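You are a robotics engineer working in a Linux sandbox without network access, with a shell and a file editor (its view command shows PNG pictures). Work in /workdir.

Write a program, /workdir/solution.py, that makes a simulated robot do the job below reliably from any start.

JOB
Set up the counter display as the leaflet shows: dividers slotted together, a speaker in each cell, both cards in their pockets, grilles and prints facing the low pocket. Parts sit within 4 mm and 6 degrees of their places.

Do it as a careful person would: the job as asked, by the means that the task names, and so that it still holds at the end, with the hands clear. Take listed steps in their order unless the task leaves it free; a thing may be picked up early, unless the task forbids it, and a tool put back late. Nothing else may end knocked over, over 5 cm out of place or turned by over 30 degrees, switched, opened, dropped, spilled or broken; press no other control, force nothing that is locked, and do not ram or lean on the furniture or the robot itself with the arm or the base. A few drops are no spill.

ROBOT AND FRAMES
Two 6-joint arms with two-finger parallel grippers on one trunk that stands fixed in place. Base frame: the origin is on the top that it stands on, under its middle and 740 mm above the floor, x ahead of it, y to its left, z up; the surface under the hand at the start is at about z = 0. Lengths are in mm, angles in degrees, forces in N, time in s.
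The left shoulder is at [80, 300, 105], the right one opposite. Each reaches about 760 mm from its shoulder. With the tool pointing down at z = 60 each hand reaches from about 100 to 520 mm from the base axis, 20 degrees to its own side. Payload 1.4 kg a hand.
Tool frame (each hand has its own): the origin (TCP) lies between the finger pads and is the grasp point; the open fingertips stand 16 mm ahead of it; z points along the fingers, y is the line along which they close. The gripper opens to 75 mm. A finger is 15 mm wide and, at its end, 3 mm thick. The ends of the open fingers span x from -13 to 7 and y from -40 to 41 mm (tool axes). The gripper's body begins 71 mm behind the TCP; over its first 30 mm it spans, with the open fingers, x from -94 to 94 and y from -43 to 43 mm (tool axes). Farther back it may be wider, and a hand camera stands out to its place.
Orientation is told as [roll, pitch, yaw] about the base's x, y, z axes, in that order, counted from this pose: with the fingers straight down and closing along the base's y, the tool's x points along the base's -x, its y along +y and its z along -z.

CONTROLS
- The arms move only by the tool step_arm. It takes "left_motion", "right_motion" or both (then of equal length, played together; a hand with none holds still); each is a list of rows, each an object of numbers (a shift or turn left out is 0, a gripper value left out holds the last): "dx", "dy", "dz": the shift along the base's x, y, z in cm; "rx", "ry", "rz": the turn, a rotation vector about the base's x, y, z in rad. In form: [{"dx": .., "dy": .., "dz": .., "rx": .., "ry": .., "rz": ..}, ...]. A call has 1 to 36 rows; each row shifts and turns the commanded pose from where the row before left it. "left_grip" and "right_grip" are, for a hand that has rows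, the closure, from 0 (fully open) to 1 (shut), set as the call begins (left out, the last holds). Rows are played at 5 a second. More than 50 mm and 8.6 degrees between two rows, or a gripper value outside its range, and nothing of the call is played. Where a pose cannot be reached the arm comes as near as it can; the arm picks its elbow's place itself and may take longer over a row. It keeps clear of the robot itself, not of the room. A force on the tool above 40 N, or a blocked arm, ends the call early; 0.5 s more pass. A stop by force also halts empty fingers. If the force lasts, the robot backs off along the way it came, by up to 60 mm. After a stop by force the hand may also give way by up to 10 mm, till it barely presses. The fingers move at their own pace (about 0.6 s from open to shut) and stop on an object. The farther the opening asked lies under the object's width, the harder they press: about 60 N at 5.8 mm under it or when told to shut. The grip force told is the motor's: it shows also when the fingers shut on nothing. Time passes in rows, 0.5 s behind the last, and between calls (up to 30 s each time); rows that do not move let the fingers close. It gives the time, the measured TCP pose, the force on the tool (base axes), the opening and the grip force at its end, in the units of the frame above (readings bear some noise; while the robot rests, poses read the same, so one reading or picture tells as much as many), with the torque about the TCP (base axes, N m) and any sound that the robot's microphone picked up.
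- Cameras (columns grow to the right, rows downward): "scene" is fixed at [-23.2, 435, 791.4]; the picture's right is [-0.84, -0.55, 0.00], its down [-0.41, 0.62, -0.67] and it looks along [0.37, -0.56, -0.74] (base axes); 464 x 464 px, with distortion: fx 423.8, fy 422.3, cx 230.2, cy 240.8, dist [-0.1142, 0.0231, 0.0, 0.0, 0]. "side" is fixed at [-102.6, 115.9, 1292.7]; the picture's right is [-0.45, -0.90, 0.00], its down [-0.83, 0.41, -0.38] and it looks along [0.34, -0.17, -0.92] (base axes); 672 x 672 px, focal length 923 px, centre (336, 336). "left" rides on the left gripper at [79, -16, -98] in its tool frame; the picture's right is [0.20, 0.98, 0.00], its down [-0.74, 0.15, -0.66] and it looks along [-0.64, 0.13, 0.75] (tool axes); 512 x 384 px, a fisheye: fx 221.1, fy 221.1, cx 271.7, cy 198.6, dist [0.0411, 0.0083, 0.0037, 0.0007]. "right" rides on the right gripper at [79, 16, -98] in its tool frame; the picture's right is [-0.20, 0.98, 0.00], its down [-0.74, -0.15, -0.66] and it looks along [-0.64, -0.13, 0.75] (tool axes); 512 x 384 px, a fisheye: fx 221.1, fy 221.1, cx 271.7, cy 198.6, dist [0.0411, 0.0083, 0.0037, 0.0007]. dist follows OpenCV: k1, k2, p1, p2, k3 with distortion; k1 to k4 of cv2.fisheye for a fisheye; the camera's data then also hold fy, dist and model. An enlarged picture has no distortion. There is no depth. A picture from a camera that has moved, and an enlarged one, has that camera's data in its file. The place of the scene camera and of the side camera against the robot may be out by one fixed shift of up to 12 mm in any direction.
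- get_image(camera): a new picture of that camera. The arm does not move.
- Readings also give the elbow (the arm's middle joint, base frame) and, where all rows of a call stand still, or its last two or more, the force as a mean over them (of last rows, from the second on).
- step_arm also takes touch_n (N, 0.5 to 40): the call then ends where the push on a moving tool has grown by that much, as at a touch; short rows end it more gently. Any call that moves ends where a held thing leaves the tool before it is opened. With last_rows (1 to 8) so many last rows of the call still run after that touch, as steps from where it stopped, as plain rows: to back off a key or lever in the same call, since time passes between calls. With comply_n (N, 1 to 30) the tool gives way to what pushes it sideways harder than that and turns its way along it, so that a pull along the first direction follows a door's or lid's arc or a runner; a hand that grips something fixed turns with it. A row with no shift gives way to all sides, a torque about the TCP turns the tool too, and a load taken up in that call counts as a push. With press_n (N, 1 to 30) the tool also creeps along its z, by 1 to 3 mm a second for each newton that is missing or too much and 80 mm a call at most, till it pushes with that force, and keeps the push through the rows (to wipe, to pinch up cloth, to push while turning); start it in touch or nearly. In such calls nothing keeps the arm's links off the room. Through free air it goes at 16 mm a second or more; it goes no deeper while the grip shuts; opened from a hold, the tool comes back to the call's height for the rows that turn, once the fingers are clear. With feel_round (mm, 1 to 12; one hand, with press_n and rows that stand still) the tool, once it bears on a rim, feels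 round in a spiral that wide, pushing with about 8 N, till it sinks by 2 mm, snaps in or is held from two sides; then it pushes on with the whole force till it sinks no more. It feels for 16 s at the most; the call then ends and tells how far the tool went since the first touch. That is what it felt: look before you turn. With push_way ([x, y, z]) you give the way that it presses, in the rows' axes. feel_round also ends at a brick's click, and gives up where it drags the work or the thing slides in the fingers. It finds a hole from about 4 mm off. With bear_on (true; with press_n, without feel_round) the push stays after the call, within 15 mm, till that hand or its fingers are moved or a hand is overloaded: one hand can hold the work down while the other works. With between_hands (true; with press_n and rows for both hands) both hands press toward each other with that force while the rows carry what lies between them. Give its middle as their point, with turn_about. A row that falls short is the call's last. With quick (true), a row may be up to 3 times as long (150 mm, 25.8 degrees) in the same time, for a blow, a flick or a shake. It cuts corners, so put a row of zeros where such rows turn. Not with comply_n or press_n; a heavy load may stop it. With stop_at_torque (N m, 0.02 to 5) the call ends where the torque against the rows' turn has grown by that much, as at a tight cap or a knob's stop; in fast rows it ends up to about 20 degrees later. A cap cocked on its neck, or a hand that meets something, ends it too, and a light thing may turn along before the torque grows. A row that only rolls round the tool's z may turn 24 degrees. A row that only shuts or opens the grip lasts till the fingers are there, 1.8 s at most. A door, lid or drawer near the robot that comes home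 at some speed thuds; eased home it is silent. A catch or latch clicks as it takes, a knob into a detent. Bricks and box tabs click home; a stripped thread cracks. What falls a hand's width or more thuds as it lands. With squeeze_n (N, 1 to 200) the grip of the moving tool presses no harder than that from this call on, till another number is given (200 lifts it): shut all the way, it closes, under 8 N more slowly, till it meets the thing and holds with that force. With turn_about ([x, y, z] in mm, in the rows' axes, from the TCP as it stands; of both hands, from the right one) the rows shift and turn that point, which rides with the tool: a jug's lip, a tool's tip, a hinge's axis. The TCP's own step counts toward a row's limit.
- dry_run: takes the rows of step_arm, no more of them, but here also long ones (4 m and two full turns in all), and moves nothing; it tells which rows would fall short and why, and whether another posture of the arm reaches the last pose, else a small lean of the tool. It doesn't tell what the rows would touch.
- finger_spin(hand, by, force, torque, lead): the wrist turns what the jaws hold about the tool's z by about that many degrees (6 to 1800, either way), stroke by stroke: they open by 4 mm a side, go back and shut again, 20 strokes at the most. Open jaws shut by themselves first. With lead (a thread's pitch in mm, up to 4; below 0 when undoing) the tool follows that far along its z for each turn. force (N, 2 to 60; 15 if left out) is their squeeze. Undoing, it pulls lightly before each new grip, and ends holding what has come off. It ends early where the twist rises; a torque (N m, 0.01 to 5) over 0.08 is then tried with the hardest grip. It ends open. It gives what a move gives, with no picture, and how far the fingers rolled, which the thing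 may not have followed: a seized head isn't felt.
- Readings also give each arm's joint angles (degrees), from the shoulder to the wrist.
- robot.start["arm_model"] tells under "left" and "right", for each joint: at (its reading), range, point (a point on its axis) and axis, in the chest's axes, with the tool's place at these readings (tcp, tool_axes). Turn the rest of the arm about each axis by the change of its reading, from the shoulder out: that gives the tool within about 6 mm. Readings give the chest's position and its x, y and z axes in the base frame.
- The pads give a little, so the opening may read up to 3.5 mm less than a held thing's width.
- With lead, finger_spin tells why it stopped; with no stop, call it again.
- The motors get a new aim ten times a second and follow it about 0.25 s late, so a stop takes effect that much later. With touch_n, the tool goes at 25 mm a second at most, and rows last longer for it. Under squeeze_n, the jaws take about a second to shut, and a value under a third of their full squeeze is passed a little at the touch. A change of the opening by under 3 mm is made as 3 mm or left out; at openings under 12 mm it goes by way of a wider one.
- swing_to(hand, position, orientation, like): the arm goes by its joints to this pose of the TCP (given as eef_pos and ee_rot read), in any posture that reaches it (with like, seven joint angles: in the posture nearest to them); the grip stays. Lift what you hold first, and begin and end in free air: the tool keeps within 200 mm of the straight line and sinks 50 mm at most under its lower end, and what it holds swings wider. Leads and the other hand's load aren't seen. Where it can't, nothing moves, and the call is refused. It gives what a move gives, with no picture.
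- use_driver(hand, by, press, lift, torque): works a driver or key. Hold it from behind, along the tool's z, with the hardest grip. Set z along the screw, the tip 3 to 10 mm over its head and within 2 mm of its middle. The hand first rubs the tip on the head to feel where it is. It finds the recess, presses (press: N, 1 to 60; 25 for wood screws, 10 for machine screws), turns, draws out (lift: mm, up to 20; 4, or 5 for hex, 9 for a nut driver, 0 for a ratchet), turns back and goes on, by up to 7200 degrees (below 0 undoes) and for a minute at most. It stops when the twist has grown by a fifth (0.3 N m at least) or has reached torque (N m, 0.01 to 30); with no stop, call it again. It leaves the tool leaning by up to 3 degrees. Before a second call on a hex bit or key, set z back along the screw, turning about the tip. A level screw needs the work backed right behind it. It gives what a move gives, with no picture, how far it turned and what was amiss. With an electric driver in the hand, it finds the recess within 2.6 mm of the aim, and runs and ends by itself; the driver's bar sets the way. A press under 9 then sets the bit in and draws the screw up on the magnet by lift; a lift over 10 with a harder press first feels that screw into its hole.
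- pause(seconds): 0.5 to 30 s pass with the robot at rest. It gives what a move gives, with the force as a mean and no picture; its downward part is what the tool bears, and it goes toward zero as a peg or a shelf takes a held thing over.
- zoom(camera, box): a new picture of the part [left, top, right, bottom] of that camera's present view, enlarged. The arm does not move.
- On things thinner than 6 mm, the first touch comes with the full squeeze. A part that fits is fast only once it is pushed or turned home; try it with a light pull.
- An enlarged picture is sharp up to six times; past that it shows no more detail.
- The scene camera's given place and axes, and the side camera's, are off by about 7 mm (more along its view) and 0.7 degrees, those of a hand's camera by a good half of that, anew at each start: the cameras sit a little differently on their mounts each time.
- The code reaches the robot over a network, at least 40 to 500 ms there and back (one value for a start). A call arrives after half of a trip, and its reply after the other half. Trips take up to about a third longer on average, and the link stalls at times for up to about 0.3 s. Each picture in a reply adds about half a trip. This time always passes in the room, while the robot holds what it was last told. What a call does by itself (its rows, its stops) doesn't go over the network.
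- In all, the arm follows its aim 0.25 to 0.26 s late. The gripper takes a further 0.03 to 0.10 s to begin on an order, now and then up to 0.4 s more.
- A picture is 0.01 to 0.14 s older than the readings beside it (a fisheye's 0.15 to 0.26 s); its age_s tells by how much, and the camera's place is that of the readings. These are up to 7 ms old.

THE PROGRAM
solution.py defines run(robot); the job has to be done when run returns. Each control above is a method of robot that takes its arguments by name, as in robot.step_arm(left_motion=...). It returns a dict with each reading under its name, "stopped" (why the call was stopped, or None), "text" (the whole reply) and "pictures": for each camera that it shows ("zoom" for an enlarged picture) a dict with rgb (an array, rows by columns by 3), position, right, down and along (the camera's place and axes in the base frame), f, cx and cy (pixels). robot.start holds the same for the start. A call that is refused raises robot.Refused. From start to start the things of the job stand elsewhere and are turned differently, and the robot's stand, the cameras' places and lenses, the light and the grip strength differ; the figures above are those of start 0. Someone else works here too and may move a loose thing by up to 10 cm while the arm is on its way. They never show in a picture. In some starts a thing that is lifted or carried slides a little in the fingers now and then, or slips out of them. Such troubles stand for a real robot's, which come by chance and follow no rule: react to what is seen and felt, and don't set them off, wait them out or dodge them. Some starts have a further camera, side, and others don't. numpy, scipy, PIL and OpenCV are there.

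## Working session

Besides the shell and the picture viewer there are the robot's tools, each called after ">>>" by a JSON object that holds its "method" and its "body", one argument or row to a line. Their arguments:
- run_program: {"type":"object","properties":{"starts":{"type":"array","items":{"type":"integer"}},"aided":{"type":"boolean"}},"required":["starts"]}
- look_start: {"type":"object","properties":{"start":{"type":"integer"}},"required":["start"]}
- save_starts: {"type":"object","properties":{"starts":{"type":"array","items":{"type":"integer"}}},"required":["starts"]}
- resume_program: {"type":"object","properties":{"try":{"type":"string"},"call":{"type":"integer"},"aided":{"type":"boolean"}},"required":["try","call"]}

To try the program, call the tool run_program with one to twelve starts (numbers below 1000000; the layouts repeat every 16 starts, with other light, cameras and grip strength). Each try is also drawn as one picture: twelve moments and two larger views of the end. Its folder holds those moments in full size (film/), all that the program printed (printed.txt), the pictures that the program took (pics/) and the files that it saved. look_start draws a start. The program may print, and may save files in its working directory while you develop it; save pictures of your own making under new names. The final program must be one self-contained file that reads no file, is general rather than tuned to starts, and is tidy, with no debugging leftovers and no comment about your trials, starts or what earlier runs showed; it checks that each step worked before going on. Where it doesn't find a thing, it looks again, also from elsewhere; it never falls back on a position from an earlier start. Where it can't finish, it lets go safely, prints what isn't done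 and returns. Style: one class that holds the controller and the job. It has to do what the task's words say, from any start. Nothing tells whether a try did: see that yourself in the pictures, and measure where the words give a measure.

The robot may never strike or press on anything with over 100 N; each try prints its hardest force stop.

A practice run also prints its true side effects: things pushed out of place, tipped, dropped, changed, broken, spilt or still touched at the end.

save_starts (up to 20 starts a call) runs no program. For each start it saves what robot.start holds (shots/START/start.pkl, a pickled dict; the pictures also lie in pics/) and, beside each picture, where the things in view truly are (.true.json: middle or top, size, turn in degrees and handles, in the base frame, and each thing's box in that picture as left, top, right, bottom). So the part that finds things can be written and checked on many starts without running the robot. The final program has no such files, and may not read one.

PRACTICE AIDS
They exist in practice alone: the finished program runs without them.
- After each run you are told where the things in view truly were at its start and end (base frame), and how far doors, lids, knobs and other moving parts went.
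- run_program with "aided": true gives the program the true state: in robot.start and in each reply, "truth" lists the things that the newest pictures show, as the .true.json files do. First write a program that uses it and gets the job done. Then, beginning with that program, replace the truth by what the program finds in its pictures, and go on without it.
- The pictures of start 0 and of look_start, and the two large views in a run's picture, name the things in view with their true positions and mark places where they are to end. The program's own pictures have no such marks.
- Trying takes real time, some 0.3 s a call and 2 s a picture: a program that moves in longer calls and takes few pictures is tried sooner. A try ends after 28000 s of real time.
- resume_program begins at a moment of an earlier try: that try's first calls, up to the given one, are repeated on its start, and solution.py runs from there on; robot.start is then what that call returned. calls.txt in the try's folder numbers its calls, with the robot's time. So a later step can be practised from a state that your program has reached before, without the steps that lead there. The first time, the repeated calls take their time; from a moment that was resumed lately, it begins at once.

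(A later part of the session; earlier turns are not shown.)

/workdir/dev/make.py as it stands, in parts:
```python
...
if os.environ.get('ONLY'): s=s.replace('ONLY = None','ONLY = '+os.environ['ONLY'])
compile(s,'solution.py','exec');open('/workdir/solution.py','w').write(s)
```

```bash
cd /workdir && cat src/f_motion.py src/g_plan.py
```

```text
    # ------------------------------------------------------------ moving

    def rows_to(self, arm, poses):
        """Rows that take the commanded pose through these poses, rounded as the robot rounds them."""
        rows = []
        for T in poses:
            move = T[:3, 3] - arm.command[:3, 3]
            spin = Rotation.from_matrix(T[:3, :3] @ arm.command[:3, :3].T).as_rotvec()
            count = 1 + int(max(norm(move) / 47, norm(spin) / .145))
            row = np.r_[np.round(move / count / 10, 2), np.round(spin / count, 4)]
            rows += [dict(zip(('dx', 'dy', 'dz', 'rx', 'ry', 'rz'), row.tolist()))] * count
            self.nudge(arm, count * np.r_[row[:3] * 10, np.degrees(row[3:])])
        return rows

    @staticmethod
    def nudge(arm, step):
        """Shifts the commanded pose, and turns it about the TCP, along the base's axes."""
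        position = arm.command[:3, 3]
        arm.command = shift(*position) @ twist(step) @ shift(*-position) @ arm.command

    def play(self, hand, rows, **options):
        for first in range(0, len(rows), 36):
            reply = self.robot.step_arm(**{hand + '_motion': rows[first:first + 36]}, **options)
            for side, arm in self.arms.items():
                self.note_joints(side, ik(side, read_pose(reply, side)))
                arm.opening = reply[side + '_grip_width']
            if reply['stopped'] or 'out of reach' in reply['text']:
                self.arms[hand].command = read_pose(reply, hand)
                raise RuntimeError(f'the {hand} arm was stopped: {reply["stopped"] or "out of reach"}')

    def follow(self, hand, path, speed=175, free=True, **options):
        """Moves through true joint angles. Each joint is led by its friction, and a free move corrects what is left."""
        arm, here = self.arms[hand], self.joints(hand)
        arm.watching = None
        if not np.isfinite(path).all():
            raise RuntimeError(f'the {hand} arm cannot reach its aim')
        error, slack, aims = here - arm.read - arm.slack, arm.slack, []
        for q in path:
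            A, B = fk(hand, here), fk(hand, q)
            length = max(norm(B[:3, 3] - A[:3, 3]), 5 * angle_between(A, B), 5 * np.abs(q - here).max())
            way = np.clip((q - here) / .15, -1, 1)
            slack = slack - way * BACKLASH - np.abs(way) * slack
            aims += list(np.linspace(here, q, 2 + int(length * 5 / speed))[1:] - error - slack + way * FRICTION)
            here = q
        self.play(hand, self.rows_to(arm, fk(hand, np.array(aims + aims[-1:]))), **options)
        if np.abs(way[0]) == 1:
            arm.slack = slack
        wanted, reached = fk(hand, here - error - slack), fk(hand, arm.read)
        miss = np.r_[reached[:3, 3] - wanted[:3, 3], untwist(reached @ inv(wanted))[3:]]
        if free:
            self.nudge(arm, np.clip(.5 * miss, -3, 3))
        return miss

    def glide(self, hand, *poses, **options):
        """Moves the tool along straight lines."""
        path, here = [], self.pose(hand)
        for T in poses:
            path += list(ik(hand, between(here, T, 1 + int(norm(T[:3, 3] - here[:3, 3]) / 25))))
            here = T
        return self.follow(hand, np.array(path), **options)

    def grip(self, hand, opening):
        """Opens the fingers so far, or shuts them at 0. After a stop by force the hand gives way, and they go on."""
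        for _ in range(3):
            with contextlib.suppress(RuntimeError):
                return self.play(hand, [{'dz': 0.}] * 3, **{hand + '_grip': float(np.clip(1 - opening / 75, 0, 1))})

    def farthest(self):
        """How far out the tool goes of its own choice: tall things may stand behind the rack."""
        return self.pose('rack')[0, 3] + 35 if self.known('rack') else 300

    def route(self, hand, goal, opening):
        """Joint angles that lead to the goal, well clear of all things and of whatever else is low on the table."""
        arm, start, rng = self.arms[hand], self.joints(hand), self.rng
        bodies, load = self.bodies([arm.load], [OTHER[hand]]), None
        if arm.load:
            balls = self.nodes[arm.load].kind.balls
            load = np.c_[apply(self.pose(arm.load, hand), balls[:, :3]), balls[:, 3]]
        ends = np.array([start, goal])
        tips, least = fk(hand, ends)[:, :3, 3], np.minimum(*room(hand, ends, opening, bodies, load, 55)) - 2

        def clear(q):
            need = np.minimum((least + .2 * cdist(fk(hand, q)[:, :3, 3], tips)).min(1), 25)
            return np.minimum(*room(hand, q, opening, bodies, load, 55)) >= need

        def steps_between(a, b):
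            return np.linspace(a, b, 2 + int(np.abs(b - a) @ (9, 9, 7, 5, 4, 3) / 15))

        if clear(steps_between(start, goal)).all():
            return ends[1:]
        for scatter in (10, 25, 40):
            share = np.clip(rng.uniform(-.3, 1.3, (200, 1)), 0, 1)
            nodes = start + share * (goal - start) + rng.normal(0, scatter, (200, 6)) * rng.uniform(.2, 1, (200, 1))
            inside = (self.margin(hand, nodes) > 3) & (fk(hand, nodes)[:, 0, 3] < max(*tips[:, 0], self.farthest()))
            nodes = np.vstack([ends, nodes[inside & clear(nodes)]])
            lengths, checked = cdist(nodes * (3, 3, 2, 1.5, 1, 1), nodes * (3, 3, 2, 1.5, 1, 1)) + 20, set()
            for _ in range(300):
                total, onward = dijkstra(lengths, False, 1, True)
                if np.isinf(total[0]):
                    break
                path = [0]
                while path[-1] != 1:
                    path.append(onward[path[-1]])
                for a, b in zip(path, path[1:]):
                    if (a, b) not in checked and not clear(steps_between(nodes[a], nodes[b])).all():
                        lengths[a, b] = lengths[b, a] = np.inf
                        break
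                    checked.add((a, b))
                else:
                    return nodes[path[1:]]
        raise RuntimeError(f'the {hand} arm finds no free way')

    def rise(self, hand):
        """Takes a hand, and what it holds, out from among other things, as far as it can reach."""
        arm, T = self.arms[hand], self.pose(hand)
        if arm.load:
            lowest = apply(self.pose(arm.load), self.nodes[arm.load].kind.balls[:, :3])[:, 2].min()
            goal = shift(z=max((78 if arm.load in SPEAKERS else 58) - lowest, 0)) @ T
        else:
            bodies = self.bodies(hands=[])
            goal = standoff(T) if T[2, 3] < 90 or room(hand, self.joints(hand)[None], arm.opening, bodies)[0] < 14 else T
        way = between(T, goal, 8)
        way = way[np.logical_and.accumulate(self.margin(hand, ik(hand, way)) > -1)]
        if len(way) and norm(way[-1, :3, 3] - T[:3, 3]) > 8:
            self.glide(hand, way[-1], speed=80)

    def travel(self, hand, T, opening=None):
        """Takes the tool to a pose by a free way. Empty fingers take the opening on the way."""
        arm, goal = self.arms[hand], ik(hand, T)
        if self.margin(hand, goal) < 0:
            raise RuntimeError(f'the {hand} arm cannot reach its aim')
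        options = {} if opening is None or arm.load else {hand + '_grip': 1 - opening / 75}
        self.follow(hand, self.route(hand, goal, max(arm.opening, opening or 0)), **options)

    def park(self, hand):
        T = looking(hand, -20, 220, 240, 25)
        if norm(self.pose(hand)[:3, 3] - T[:3, 3]) > 40:
            self.travel(hand, T)

    # ------------------------------------------------------------ planning

    def margin(self, hand, q):
        """Degrees left to the nearest joint stop, both truly and as the robot reads its joints."""
        return np.minimum(joint_room(q), joint_room(q - self.x[self.arms[hand].zero]))

    def reach_costs(self, hand, T):
        return barrier(self.margin(hand, ik(hand, T)) - 1.5, 7)

    def grasp_costs(self, hand, name, T, grasps, openings, lift, snug):
        """What it costs to hold a part at T with each grasp, with the ways in and out; `lift` is the part's way.

        Where it is `snug`, the fingers need next to no room.
        """
        held = T @ grasps
        poses = np.array([held, standoff(held), lift @ held])
        camera_height = (held @ self.pose(hand + ' camera', hand))[:, 2, 3]
        costs = self.reach_costs(hand, poses).max(0) + (1 + held[:, 2, 2]) * 2 + np.maximum(110 - camera_height, 0) / 12
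        bodies = self.bodies([name], [])
        for opening in np.unique(openings):
            i = np.flatnonzero(np.isfinite(costs) & (openings == opening))
            if len(i):
                q = ik(hand, poses[:, i])
                q = np.concatenate([q[:1] + share * (q[1:] - q[:1]) for share in (.15, .5, 1)] + [q[:1]])
                fingers, rest = (d.reshape(len(q), -1).min(0) for d in room(hand, q.reshape(-1, 6), opening, bodies))
                costs[i] += (barrier(fingers + 2, 3) if snug else barrier(fingers, 4)) + barrier(rest + 4, 10)
        return costs

    def pick_costs(self, hand, name):
        kind = self.nodes[name].kind
        costs = self.grasp_costs(hand, name, self.pose(name), kind.grasps, np.minimum(kind.widths + 17, 75), self.lift(name), False)
        return costs + self.nodes[name].snags[hand]

    def snag(self, name, hand, k, cost):
        """Makes a grasp that went wrong, and those like it, dearer."""
        node = self.nodes[name]
        node.snags[hand] += cost * (angle_between(node.kind.grasps, node.kind.grasps[k]) < 15)

    def lift(self, name):
        """The move that takes a part clear of what it stands in or among."""
        return shift(z=55 if self.nodes[name].parent == 'rack' else 75)

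    def at_place(self, place, height=0, aside=0, along=0):
        return self.pose('tray') @ shift(along, aside) @ place.release @ shift(z=height)

    def place_costs(self, hand, name, place, grasps, widths):
        T = self.at_place(place)
        return self.grasp_costs(hand, name, T, grasps, widths, self.at_place(place, place.entry, place.aside) @ inv(T), True)

    def awkward(self, place):
        """Whether the arms can barely get at a place; then it has to be filled before its neighbours."""
        kind = KINDS[place.kind]
        return min(self.place_costs(hand, None, place, kind.grasps, kind.widths).min() for hand in SIDE) > 2

    def table_stops(self, name):
        """Poses at which a part may be set down: on the table between the arms, with room all round."""
        spots = np.array([(x, y, 30) for x in range(170, 420, 60) for y in range(-200, 340, 60)], float)
        spots = spots[spots[:, 1] > self.pose('rack')[1, 3] + 100]
        free = np.all([distance_to(model, apply(inv(T), spots)) > self.model(name).hi[0] + 42 for model, T in self.bodies([name], [])], 0)
        return (shift(*spots[free, :2].T)[:, None] @ turn('z', np.arange(0, 360, 30))).reshape(-1, 4, 4)

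    def plan(self, name, places, most_stops):
        """The next move on the cheapest way of a part into one of the places, or None.

        That is a grasp to pick it with or, once it is held, a place or a stop to take it to.
        """
        kind, holder = self.nodes[name].kind, self.nodes[name].parent
        numbers = [*range(len(kind.grasps)), *([self.arms[holder].grasp] if holder in SIDE else [])]
        grasps, widths, levers = kind.grasps[numbers], kind.widths[numbers], kind.costs[numbers]
        if holder in SIDE:
            grasps[-1] = self.pose(holder, name)
            first = {hand: np.where((np.arange(len(grasps)) == len(grasps) - 1) & (hand == holder), 0, np.inf) for hand in SIDE}
        else:
            first = {hand: self.pick_costs(hand, name) for hand in SIDE}
        ends = [(place, A) for place in places if name.startswith(place.kind) for A in kind.alike]
        last = {hand: levers + self.nodes[name].snags[hand][numbers]
                + [self.place_costs(hand, name, place, A @ grasps, widths) for place, A in ends] for hand in SIDE}
        onward = {hand: last[hand].min(0) for hand in SIDE}
        for hand in SIDE:
            onward[hand][len(kind.grasps):] += 0 if hand == holder else np.inf
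        best, stops = Rec(cost=np.inf), None
        for count in range(most_stops + 1):
            if count:
                stops = stops or self.stop_table(name, grasps, levers)
                before, onward = onward, {hand: self.through_stops(stops, hand, onward) for hand in SIDE}
            options = sorted((cost, hand, k) for hand in SIDE for k, cost in enumerate(first[hand] + onward[hand]) if cost < best.cost)
            for cost, hand, k in options[:8]:
                stop = self.choose_stop(stops, name, hand, k, before) if count else None
                if stop or not count:
                    place, flip = ends[last[hand][:, k].argmin()]
                    best = Rec(cost=cost, name=name, hand=hand, grasp=k, place=place, flip=flip, stop=stop)
                    break
            if best.cost < 10 + 8 * count:
                break
        return best if np.isfinite(best.cost) else None

    def stop_table(self, name, grasps, levers):
        """The stops for a part, the cost of each grasp at each stop, and that of each change from one grasp to another."""
        on_table = name in SPEAKERS
        poses = self.table_stops(name) if on_table else air_stops(self.model(name), self.farthest() + 110)
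        usable = grasps[:, 2, 2] < -.45 if on_table else np.ones(len(grasps), bool)
        held = poses[:, None] @ grasps[usable]
        costs = {hand: np.full((len(poses), len(grasps)), np.inf, np.float32) for hand in SIDE}
        for hand in SIDE:
            ways = [held, standoff(held)] + [shift(z=75) @ held] * on_table
            costs[hand][:, usable] = np.max([self.reach_costs(hand, way) for way in ways], 0) + (1 + held[..., 2, 2]) * (2 if on_table else .3)
        changes = {}
        for giver, taker in itertools.product(SIDE, SIDE):
            if on_table or giver != taker:
                apart = 0 if on_table else 2 * barrier(hands_apart(giver, grasps, grasps) - 4, 25)
                changes[giver, taker] = np.float32(5 + apart + np.minimum(levers, 9) / 10 + np.zeros((len(grasps), 1)))
                changes[giver, taker][:, len(self.nodes[name].kind.grasps):] = np.inf
        return Rec(poses=poses, grasps=grasps, costs=costs, changes=changes)

    @staticmethod
    def through_stops(stops, hand, onward):
        """The cost from each grasp of a hand on, by way of one more stop."""
        best = np.full(len(onward[hand]), np.inf)
        for (giver, taker), change in stops.changes.items():
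            if giver == hand:
                for mine, theirs in zip(stops.costs[giver], stops.costs[taker] + onward[taker]):
                    i, j = np.flatnonzero(np.isfinite(mine)), np.flatnonzero(np.isfinite(theirs))
                    if len(i) and len(j):
                        best[i] = np.minimum(best[i], mine[i] + (change[i][:, j] + theirs[j]).min(1))
        return best

    def choose_stop(self, stops, name, giver, given, onward):
        """The cheapest stop, for a part in the giver's grasp number `given`, at which both arms have room."""
        grasps, options = stops.grasps, []
        for (hand, taker), change in stops.changes.items():
            if hand == giver:
                total = stops.costs[giver][:, [given]] + change[given] + stops.costs[taker] + onward[taker]
                options += [(total.flat[k], taker, *np.unravel_index(k, total.shape)) for k in np.argsort(total, None)[:200]]
        bodies = self.bodies([name], [])
        for cost, taker, s, k in sorted(options):
            if np.isinf(cost):
                break
            T = stops.poses[s]
            if name in SPEAKERS:
                fits = all(np.isfinite(self.grasp_costs(hand, name, T, grasps[[j]], np.array([75]), shift(z=75), False))
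                           for hand, j in ((giver, given), (taker, k)))
            else:
                fits = self.room_to_pass({giver: T @ grasps[given], taker: T @ grasps[k]}, bodies + [(self.model(name), T)])
            if fits:
                return Rec(pose=T, taker=taker, grasp=k)
        return None

    def room_to_pass(self, tools, bodies):
        """Whether each hand can come and go beside the other, both truly and as the robot reads its joints."""
        for hand, T in tools.items():
            other = OTHER[hand]
            way, still = ik(hand, np.array([T, T @ shift(z=-20), standoff(T)])), ik(other, tools[other])
            if np.min(room(hand, way, 20, bodies[:-1], floor=55)) < 20 or room(hand, way, 20, bodies[-1:])[1].min() < -7:
                return False
            for share in (0, 1):
                q = still - share * self.x[self.arms[other].zero]
                arm = [(fingers_shape(3), fk(other, q)), *arm_bodies(other, q)]
                if np.min(room(hand, way - share * self.x[self.arms[hand].zero], 20, arm)) < 3:
                    return False
        return True
```

```bash
cd /workdir && python3 - <<'E'
s=open('dev/make.py').read()
if 'SAB' not in s:
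    s=s.replace("compile(s,","if os.environ.get('SAB'): s=s.replace('SAB = None','SAB = '+os.environ['SAB'])\ncompile(s,")
    open('dev/make.py','w').write(s)
E
cat dev/make.py; SAB=2 ONLY='[2]' python3 dev/make.py wrap; grep -n "^SAB\|^ONLY" solution.py; cat dev/ed.py; cat dev/lg.sh; cat dev/ev.py
```

```text
import glob,sys,os
s=''.join(open(f).read() for f in sorted(glob.glob('/workdir/src/*.py')))
if sys.argv[1:]: s+=open('/workdir/dev/%s.py'%sys.argv[1]).read()
if sys.argv[2:]: s=s.replace('RESUME = None','RESUME = (%r, %s)'%(glob.glob('/workdir/runs/%s*'%sys.argv[2])[0]+'/log.pkl',sys.argv[3]))
if os.environ.get('ONLY'): s=s.replace('ONLY = None','ONLY = '+os.environ['ONLY'])
if os.environ.get('SAB'): s=s.replace('SAB = None','SAB = '+os.environ['SAB'])
compile(s,'solution.py','exec');open('/workdir/solution.py','w').write(s)
1647:ONLY = [2]
1648:SAB = 2
def sub(f,a,b):
    f=f if '/' in f else [p for p in __import__('glob').glob('/workdir/src/%s_*.py'%f)][0]
    s=open(f).read();assert s.count(a)==1,(f,s.count(a),a);open(f,'w').write(s.replace(a,b))
#!/bin/bash
# lg.sh TAG FROM TO [width]: compact log between call numbers
f=$(ls -d /workdir/runs/$1* | head -1)/log.txt
awk -v a=${2:-0} -v b=${3:-99999} '/^#[0-9]/{n=substr($1,2)+0} n>=a&&n<=b' $f | sed -E 's/ \?[a-z0-9]+:[0-9.,-]+//g; s/\[ +/[/g; s/ +/ /g; s/\. / /g; s/\.\]/]/g; s/ [0-9.]+s$//' | cut -c1-${4:-170}
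# short summary of runs: ev.py TAG
import sys,glob,re
for d in sorted(glob.glob('/workdir/runs/%s*'%sys.argv[1])):
    try: L=open(d+'/log.txt').read().split('\n')
    except Exception: print(d,'no log');continue
    n=0;out=[];fin=0;wig=0
    for l in L:
        m=re.match(r'#(\d+)',l)
        if m: n=int(m[1])
        if l.startswith('PRINT'): out.append('%d:%s'%(n,l[6:].replace('Trouble: ','').replace('the ','').replace('where it should be','').replace('speaker ','')[:70]))
        if re.match(r'\w*(Error|Refused)',l): out.append('CRASH '+l[:150])
        fin+='feet final' in l
    print(d.split('/')[-1],'placed',fin,re.sub(r' zero.*','',L[-2]),'|',' | '.join(out))
```

>>> {"method": "run_program", "body": {
  "starts": [1,4,12,14]
}}

```text
start 1: the program ran to its end; ended at 364 s after 173 calls; force stops 0; side effects: none; picture: runs/026_start1/film.png
truly, at the start (base frame, mm): blue display tray middle [247.0, -152.0, 21.0], turned 168.0 degrees; long divider middle [365.0, -356.0, 21.0], turned -180.0 degrees; short divider middle [436.0, -292.0, 21.0], turned -180.0 degrees; short divider middle [294.0, -292.0, 21.0], turned -180.0 degrees; small red speaker middle [446.0, -208.0, 34.0], turned -95.0 degrees; small red speaker middle [191.0, 97.0, 34.0], turned 48.0 degrees; small yellow speaker middle [452.0, 4.0, 34.0], turned 25.0 degrees; small yellow speaker middle [237.0, -3.0, 34.0], turned -59.0 degrees; small blue speaker middle [329.0, 33.0, 34.0], turned -101.0 degrees; small blue speaker middle [344.0, 171.0, 34.0], turned -167.0 degrees; header card middle [365.0, -388.0, 74.0], turned -180.0 degrees; price card middle [300.0, -324.0, 24.0], turned -180.0 degrees; circuit board middle [375.0, -495.0, 22.0], turned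 -93.0 degrees; battery pack middle [245.0, -500.0, 8.0], turned -86.0 degrees; white battery clip middle [305.0, -535.0, 7.0], turned -90.0 degrees; leaflet middle [630.0, -130.0, 133.0], turned -90.0 degrees
truly, at the end (base frame, mm): blue display tray middle [244.0, -152.0, 21.0], turned 167.0 degrees; long divider middle [365.0, -356.0, 21.0], turned -180.0 degrees; short divider middle [436.0, -292.0, 21.0], turned 180.0 degrees; short divider middle [294.0, -292.0, 21.0], turned -180.0 degrees; small red speaker middle [437.0, -254.0, 44.0], turned -95.0 degrees; small red speaker middle [307.0, -198.0, 38.0], turned 167.0 degrees; small yellow speaker middle [452.0, 4.0, 34.0], turned 25.0 degrees; small yellow speaker middle [239.0, -182.0, 38.0], turned 166.0 degrees; small blue speaker middle [168.0, -161.0, 38.0], turned 167.0 degrees; small blue speaker middle [344.0, 171.0, 34.0], turned -167.0 degrees; header card middle [365.0, -388.0, 74.0], turned -180.0 degrees; price card middle [300.0, -324.0, 24.0], turned -180.0 degrees; red wireless module middle [305.0, -468.0, 5.0], turned -90.0 degrees; battery pack middle [245.0, -500.0, 8.0], turned -86.0 degrees; white battery clip middle [305.0, -535.0, 7.0], turned -90.0 degrees; circuit board middle [375.0, -495.0, 22.0], turned -93.0 degrees
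Trouble: SABOTAGE.
Trouble: SABOTAGE.
The display is set up.

start 4: the program ran to its end; ended at 226 s after 122 calls; force stops 0; side effects: none; picture: runs/026_start4/film.png
truly, at the start (base frame, mm): blue display tray middle [255.0, -149.0, 21.0], turned -155.0 degrees; long divider middle [365.0, -356.0, 21.0], turned -180.0 degrees; short divider middle [436.0, -292.0, 21.0], turned -180.0 degrees; short divider middle [294.0, -292.0, 21.0], turned -180.0 degrees; small red speaker middle [465.0, -217.0, 34.0], turned -99.0 degrees; small red speaker middle [191.0, 90.0, 34.0], turned -76.0 degrees; small yellow speaker middle [456.0, 11.0, 34.0], turned 112.0 degrees; small yellow speaker middle [440.0, 117.0, 34.0], turned -5.0 degrees; small blue speaker middle [431.0, -91.0, 34.0], turned -92.0 degrees; small blue speaker middle [472.0, 211.0, 34.0], turned -145.0 degrees; header card middle [365.0, -388.0, 74.0], turned -180.0 degrees; price card middle [300.0, -324.0, 24.0], turned -180.0 degrees; red wireless module middle [305.0, -468.0, 5.0], turned -90.0 degrees; circuit board middle [375.0, -495.0, 22.0], turned -93.0 degrees; battery pack middle [245.0, -500.0, 8.0], turned -86.0 degrees; white battery clip middle [305.0, -535.0, 7.0], turned -90.0 degrees
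truly, at the end (base frame, mm): blue display tray middle [254.0, -150.0, 21.0], turned -156.0 degrees; long divider middle [365.0, -356.0, 21.0], turned -180.0 degrees; short divider middle [436.0, -292.0, 21.0], turned -180.0 degrees; short divider middle [294.0, -292.0, 21.0], turned -180.0 degrees; small red speaker middle [459.0, -193.0, 27.0], turned -113.0 degrees; small red speaker middle [332.0, -147.0, 38.0], turned -155.0 degrees; small yellow speaker middle [270.0, -176.0, 38.0], turned -155.0 degrees; small yellow speaker middle [440.0, 117.0, 34.0], turned -5.0 degrees; small blue speaker middle [200.0, -205.0, 38.0], turned -156.0 degrees; small blue speaker middle [472.0, 211.0, 34.0], turned -145.0 degrees; header card middle [365.0, -388.0, 74.0], turned -180.0 degrees; price card middle [300.0, -324.0, 24.0], turned -180.0 degrees; red wireless module middle [305.0, -468.0, 5.0], turned -90.0 degrees; battery pack middle [245.0, -500.0, 8.0], turned -86.0 degrees; white battery clip middle [305.0, -535.0, 7.0], turned -90.0 degrees; circuit board middle [375.0, -495.0, 22.0], turned -93.0 degrees
Trouble: SABOTAGE.
Trouble: SABOTAGE.
The display is set up.

start 12: the program ran to its end; ended at 559 s after 252 calls; force stops 0; side effects: none; picture: runs/026_start12/film.png
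truly, at the start (base frame, mm): blue display tray middle [208.0, -197.0, 21.0], turned -91.0 degrees; long divider middle [265.0, -406.0, 21.0], turned -180.0 degrees; short divider middle [336.0, -342.0, 21.0], turned -180.0 degrees; short divider middle [194.0, -342.0, 21.0], turned -180.0 degrees; small red speaker middle [337.0, -246.0, 34.0], turned -112.0 degrees; small red speaker middle [68.0, -110.0, 34.0], turned -32.0 degrees; small yellow speaker middle [339.0, -38.0, 34.0], turned -80.0 degrees; small yellow speaker middle [172.0, 124.0, 34.0], turned -82.0 degrees; small blue speaker middle [245.0, 23.0, 34.0], turned 156.0 degrees; small blue speaker middle [117.0, -10.0, 34.0], turned -122.0 degrees; header card middle [265.0, -438.0, 74.0], turned -180.0 degrees; price card middle [200.0, -374.0, 24.0], turned -180.0 degrees; leaflet middle [501.0, -100.0, 133.0], turned -93.0 degrees; circuit board middle [275.0, -545.0, 22.0], turned -93.0 degrees; red wireless module middle [205.0, -518.0, 5.0], turned -90.0 degrees; white battery clip middle [205.0, -585.0, 7.0], turned -90.0 degrees
truly, at the end (base frame, mm): blue display tray middle [210.0, -197.0, 21.0], turned -91.0 degrees; long divider middle [265.0, -406.0, 21.0], turned -180.0 degrees; short divider middle [336.0, -342.0, 21.0], turned -180.0 degrees; short divider middle [194.0, -342.0, 21.0], turned -180.0 degrees; small red speaker middle [241.0, -125.0, 38.0], turned -90.0 degrees; small red speaker middle [68.0, -110.0, 34.0], turned -32.0 degrees; small yellow speaker middle [389.0, -46.0, 42.0], turned 177.0 degrees; small yellow speaker middle [238.0, -198.0, 38.0], turned -91.0 degrees; small blue speaker middle [245.0, 23.0, 34.0], turned 156.0 degrees; small blue speaker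 middle [238.0, -270.0, 38.0], turned -91.0 degrees; header card middle [265.0, -438.0, 74.0], turned -180.0 degrees; price card middle [200.0, -374.0, 24.0], turned -180.0 degrees; red wireless module middle [205.0, -518.0, 5.0], turned -90.0 degrees; circuit board middle [275.0, -545.0, 22.0], turned -93.0 degrees; battery pack middle [145.0, -550.0, 8.0], turned -86.0 degrees; white battery clip middle [205.0, -585.0, 7.0], turned -90.0 degrees
Trouble: SABOTAGE.
Trouble: SABOTAGE.
Trouble: the yellow speaker 2 is not seen where it should be.
Trouble: the yellow speaker 2 is not seen where it should be.
The display is set up.

start 14: the program ran to its end; ended at 201 s after 114 calls; force stops 0; side effects: none; picture: runs/026_start14/film.png
truly, at the start (base frame, mm): blue display tray middle [269.0, -123.0, 21.0], turned -93.0 degrees; long divider middle [365.0, -356.0, 21.0], turned -180.0 degrees; short divider middle [436.0, -292.0, 21.0], turned -180.0 degrees; short divider middle [294.0, -292.0, 21.0], turned -180.0 degrees; small red speaker middle [431.0, -205.0, 34.0], turned -75.0 degrees; small red speaker middle [378.0, 158.0, 34.0], turned 177.0 degrees; small yellow speaker middle [380.0, 44.0, 34.0], turned 172.0 degrees; small yellow speaker middle [133.0, -77.0, 34.0], turned 36.0 degrees; small blue speaker middle [470.0, -98.0, 34.0], turned -159.0 degrees; small blue speaker middle [524.0, 234.0, 34.0], turned -7.0 degrees; header card middle [365.0, -388.0, 74.0], turned -180.0 degrees; price card middle [300.0, -324.0, 24.0], turned -180.0 degrees; circuit board middle [375.0, -495.0, 22.0], turned -93.0 degrees; battery pack middle [245.0, -500.0, 8.0], turned -86.0 degrees; white battery clip middle [305.0, -535.0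, 7.0], turned -90.0 degrees; leaflet middle [628.0, -113.0, 133.0], turned -89.0 degrees
truly, at the end (base frame, mm): blue display tray middle [270.0, -123.0, 21.0], turned -93.0 degrees; long divider middle [365.0, -356.0, 21.0], turned -180.0 degrees; short divider middle [436.0, -292.0, 21.0], turned -180.0 degrees; short divider middle [294.0, -292.0, 21.0], turned -180.0 degrees; small red speaker middle [465.0, -217.0, 34.0], turned -94.0 degrees; small red speaker middle [302.0, -53.0, 38.0], turned -93.0 degrees; small yellow speaker middle [299.0, -126.0, 38.0], turned -93.0 degrees; small yellow speaker middle [103.0, -2.0, 27.0], turned 54.0 degrees; small blue speaker middle [296.0, -197.0, 38.0], turned -93.0 degrees; small blue speaker middle [524.0, 234.0, 34.0], turned -7.0 degrees; header card middle [365.0, -388.0, 74.0], turned -180.0 degrees; price card middle [300.0, -324.0, 24.0], turned -180.0 degrees; red wireless module middle [305.0, -468.0, 5.0], turned -90.0 degrees; battery pack middle [245.0, -500.0, 8.0], turned -86.0 degrees; white battery clip middle [305.0, -535.0, 7.0], turned -90.0 degrees; circuit board middle [375.0, -495.0, 22.0], turned -93.0 degrees
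Trouble: SABOTAGE.
Trouble: SABOTAGE.
The display is set up.
```

```bash
cd /workdir && python3 dev/ev.py 026; for s in 1 4 12 14; do echo == $s; grep -n "SABOT\|RECOVER\|^plan\|PRINT" runs/026_start$s/log.txt | cut -d: -f2- | tr '\n' ';' | cut -c1-1500; echo; done
```

```text
026_start1 placed 3 end: calls 173 clock 363.7 real 285 | 23:SABOTAGE. | 36:SABOTAGE. | 173:The display is set up.
026_start12 placed 3 end: calls 252 clock 559.0 real 425 | 24:SABOTAGE. | 59:SABOTAGE. | 131:yellow 2 is not seen . | 202:yellow 2 is not seen . | 252:The display is set up.
026_start14 placed 3 end: calls 114 clock 201.1 real 162 | 23:SABOTAGE. | 36:SABOTAGE. | 114:The display is set up.
026_start4 placed 3 end: calls 122 clock 225.4 real 179 | 23:SABOTAGE. | 36:SABOTAGE. | 122:The display is set up.
== 1
plan red speaker 1 ('0.6', 'right', 67, 'direct') 0.3s;plan red speaker 2 ('0.9', 'right', 149, 'direct') 0.3s;plan yellow speaker 1 None 0.2s;plan yellow speaker 2 ('0.4', 'right', 65, 'direct') 0.3s;plan blue speaker 1 ('0.6', 'right', 67, 'direct') 0.2s;plan blue speaker 2 ('0.9', 'left', 144, 'direct') 0.2s;PRINT Trouble: SABOTAGE.;#24 RECOVER;plan red speaker 1 ('0.6', 'right', 67, 'direct') 0.3s;plan red speaker 2 ('1.0', 'right', 149, 'direct') 0.3s;plan yellow speaker 1 None 0.2s;plan yellow speaker 2 ('1.7', 'right', 69, 'direct') 0.3s;plan blue speaker 1 ('0.9', 'left', 144, 'direct') 0.2s;plan blue speaker 2 ('0.9', 'left', 144, 'direct') 0.2s;PRINT Trouble: SABOTAGE.;#37 RECOVER;plan red speaker 1 ('1.8', 'right', 113, 'direct') 0.3s;plan red speaker 2 ('1.0', 'right', 149, 'direct') 0.2s;plan yellow speaker 1 None 0.2s;plan yellow speaker 2 ('1.8', 'right', 69, 'direct') 0.2s;plan blue speaker 1 ('0.9', 'left', 144, 'direct') 0.2s;plan blue speaker 2 ('0.9', 'left', 144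, 'direct') 0.2s;plan blue speaker 1 ('0.5', 'left', 256, 'direct') 0.2s;plan red speaker 1 ('1.8', 'right', 113, 'direct') 0.3s;plan red speaker 2 ('1.0', 'right', 149, 'direct') 0.2s;plan yellow speaker 1 None 0.2s;plan yellow speaker 2 ('1.4', 'right', 110, 'direct') 0.2s;plan red speaker 2 ('0.4', 'right', 256, 'direct') 0.1s;plan yellow speaker 1 None 0.2s;plan yellow speaker 2 ('1.4', 'right', 110, 'direct') 0.3s;plan yellow speaker 2 ('0.7', 'right', 256, 'direct') 0.2s;PRINT The display is 

== 4
plan red speaker 1 ('0.5', 'right', 146, 'direct') 0.2s;plan red speaker 2 ('0.5', 'right', 67, 'direct') 0.2s;plan yellow speaker 1 ('1.6', 'right', 153, 'direct') 0.2s;plan yellow speaker 2 None 0.2s;plan blue speaker 1 ('1.7', 'right', 146, 'direct') 0.2s;plan blue speaker 2 ('2.2', 'left', 228, 'direct') 0.1s;PRINT Trouble: SABOTAGE.;#24 RECOVER;plan red speaker 1 ('0.5', 'right', 146, 'direct') 0.2s;plan red speaker 2 ('10.0', 'right', 200, 'direct') 0.1s;plan yellow speaker 1 ('2.1', 'right', 153, 'direct') 0.1s;plan yellow speaker 2 None 0.1s;plan blue speaker 1 ('1.5', 'right', 146, 'direct') 0.2s;plan blue speaker 2 ('2.2', 'left', 228, 'direct') 0.1s;PRINT Trouble: SABOTAGE.;#37 RECOVER;plan red speaker 1 ('15.8', 'right', 200, 'direct') 0.2s;plan red speaker 2 None 0.1s;plan yellow speaker 1 ('2.0', 'right', 153, 'direct') 0.1s;plan yellow speaker 2 None 0.2s;plan blue speaker 1 ('1.5', 'right', 146, 'direct') 0.2s;plan blue speaker 2 ('2.2', 'left', 228, 'direct') 0.1s;plan blue speaker 1 ('1.9', 'right', 256, 'direct') 0.1s;plan red speaker 1 ('9.0', 'right', 200, 'direct') 0.2s;plan red speaker 2 None 0.1s;plan yellow speaker 1 ('7.2', 'right', 241, 'direct') 0.1s;plan yellow speaker 2 None 0.1s;plan yellow speaker 1 ('6.9', 'right', 256, 'direct') 0.1s;plan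 red speaker 1 None 0.2s;plan red speaker 2 None 0.1s;plan red speaker 1 ('10.7', 'right', 158, 'stop') 0.5s;plan red speaker 2 ('10.2', 'right', 246, 'stop') 0.5s;plan red speaker 2 None 0.1s;plan red speake

== 12
plan red speaker 1 ('0.3', 'right', 65, 'direct') 0.3s;plan red speaker 2 ('1.1', 'right', 112, 'direct') 0.3s;plan yellow speaker 1 ('0.8', 'right', 111, 'direct') 0.2s;plan yellow speaker 2 ('0.5', 'right', 67, 'direct') 0.2s;plan blue speaker 1 ('0.8', 'right', 67, 'direct') 0.3s;plan blue speaker 2 ('1.2', 'right', 67, 'direct') 0.2s;PRINT Trouble: SABOTAGE.;#25 RECOVER;plan red speaker 1 ('0.4', 'right', 148, 'direct') 0.2s;plan red speaker 2 ('1.1', 'right', 112, 'direct') 0.3s;plan yellow speaker 1 ('0.8', 'right', 111, 'direct') 0.2s;plan yellow speaker 2 ('0.5', 'right', 67, 'direct') 0.2s;plan blue speaker 1 ('0.8', 'right', 67, 'direct') 0.3s;plan blue speaker 2 ('1.2', 'right', 67, 'direct') 0.2s;plan red speaker 1 ('0.4', 'right', 256, 'direct') 0.1s;plan yellow speaker 1 ('0.8', 'right', 111, 'direct') 0.2s;plan yellow speaker 2 ('0.5', 'right', 67, 'direct') 0.2s;plan blue speaker 1 ('0.9', 'right', 67, 'direct') 0.3s;plan blue speaker 2 ('1.4', 'right', 67, 'direct') 0.2s;PRINT Trouble: SABOTAGE.;#60 RECOVER;plan yellow speaker 1 ('0.8', 'right', 111, 'direct') 0.2s;plan yellow speaker 2 ('0.7', 'right', 66, 'direct') 0.2s;plan blue speaker 1 ('0.9', 'right', 67, 'direct') 0.3s;plan blue speaker 2 ('1.3', 'right', 67, 'direct') 0.2s;PRINT Trouble: the yellow speaker 2 is not seen where it should be.;#131 RECOVER;plan yellow speaker 1 ('0.8', 'right', 111, 'direct') 0.2s;plan yellow speaker 2 ('0.8', 'right', 190, 'direct') 0.2s;plan blue speaker 1 ('0.9', 'rig

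== 14
plan red speaker 1 ('0.6', 'left', 144, 'direct') 0.2s;plan red speaker 2 ('0.5', 'right', 146, 'direct') 0.2s;plan yellow speaker 1 ('0.5', 'right', 146, 'direct') 0.3s;plan yellow speaker 2 ('2.0', 'right', 113, 'direct') 0.2s;plan blue speaker 1 ('0.8', 'right', 111, 'direct') 0.2s;plan blue speaker 2 ('6.2', 'left', 98, 'direct') 0.2s;PRINT Trouble: SABOTAGE.;#24 RECOVER;plan red speaker 1 ('0.6', 'left', 144, 'direct') 0.2s;plan red speaker 2 ('0.5', 'right', 146, 'direct') 0.2s;plan yellow speaker 1 ('5.3', 'left', 226, 'direct') 0.2s;plan yellow speaker 2 ('2.0', 'right', 113, 'direct') 0.2s;plan blue speaker 1 ('0.8', 'right', 111, 'direct') 0.2s;plan blue speaker 2 ('6.2', 'left', 98, 'direct') 0.2s;PRINT Trouble: SABOTAGE.;#37 RECOVER;plan red speaker 1 ('0.6', 'left', 144, 'direct') 0.2s;plan red speaker 2 ('2.4', 'right', 228, 'direct') 0.2s;plan yellow speaker 1 ('5.3', 'left', 226, 'direct') 0.2s;plan yellow speaker 2 ('2.0', 'right', 113, 'direct') 0.2s;plan blue speaker 1 ('0.8', 'right', 111, 'direct') 0.2s;plan blue speaker 2 ('6.2', 'left', 98, 'direct') 0.2s;plan red speaker 1 ('0.5', 'left', 256, 'direct') 0.1s;plan yellow speaker 1 ('5.9', 'left', 226, 'direct') 0.2s;plan yellow speaker 2 ('2.0', 'right', 113, 'direct') 0.2s;plan blue speaker 1 ('0.8', 'right', 111, 'direct') 0.2s;plan blue speaker 2 None 0.2s;plan blue speaker 1 ('0.7', 'right', 256, 'direct') 0.1s;plan yellow speaker 1 ('5.7', 'left', 226, 'direct') 0.2s;plan yellow speaker 2 ('2.0', '
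```

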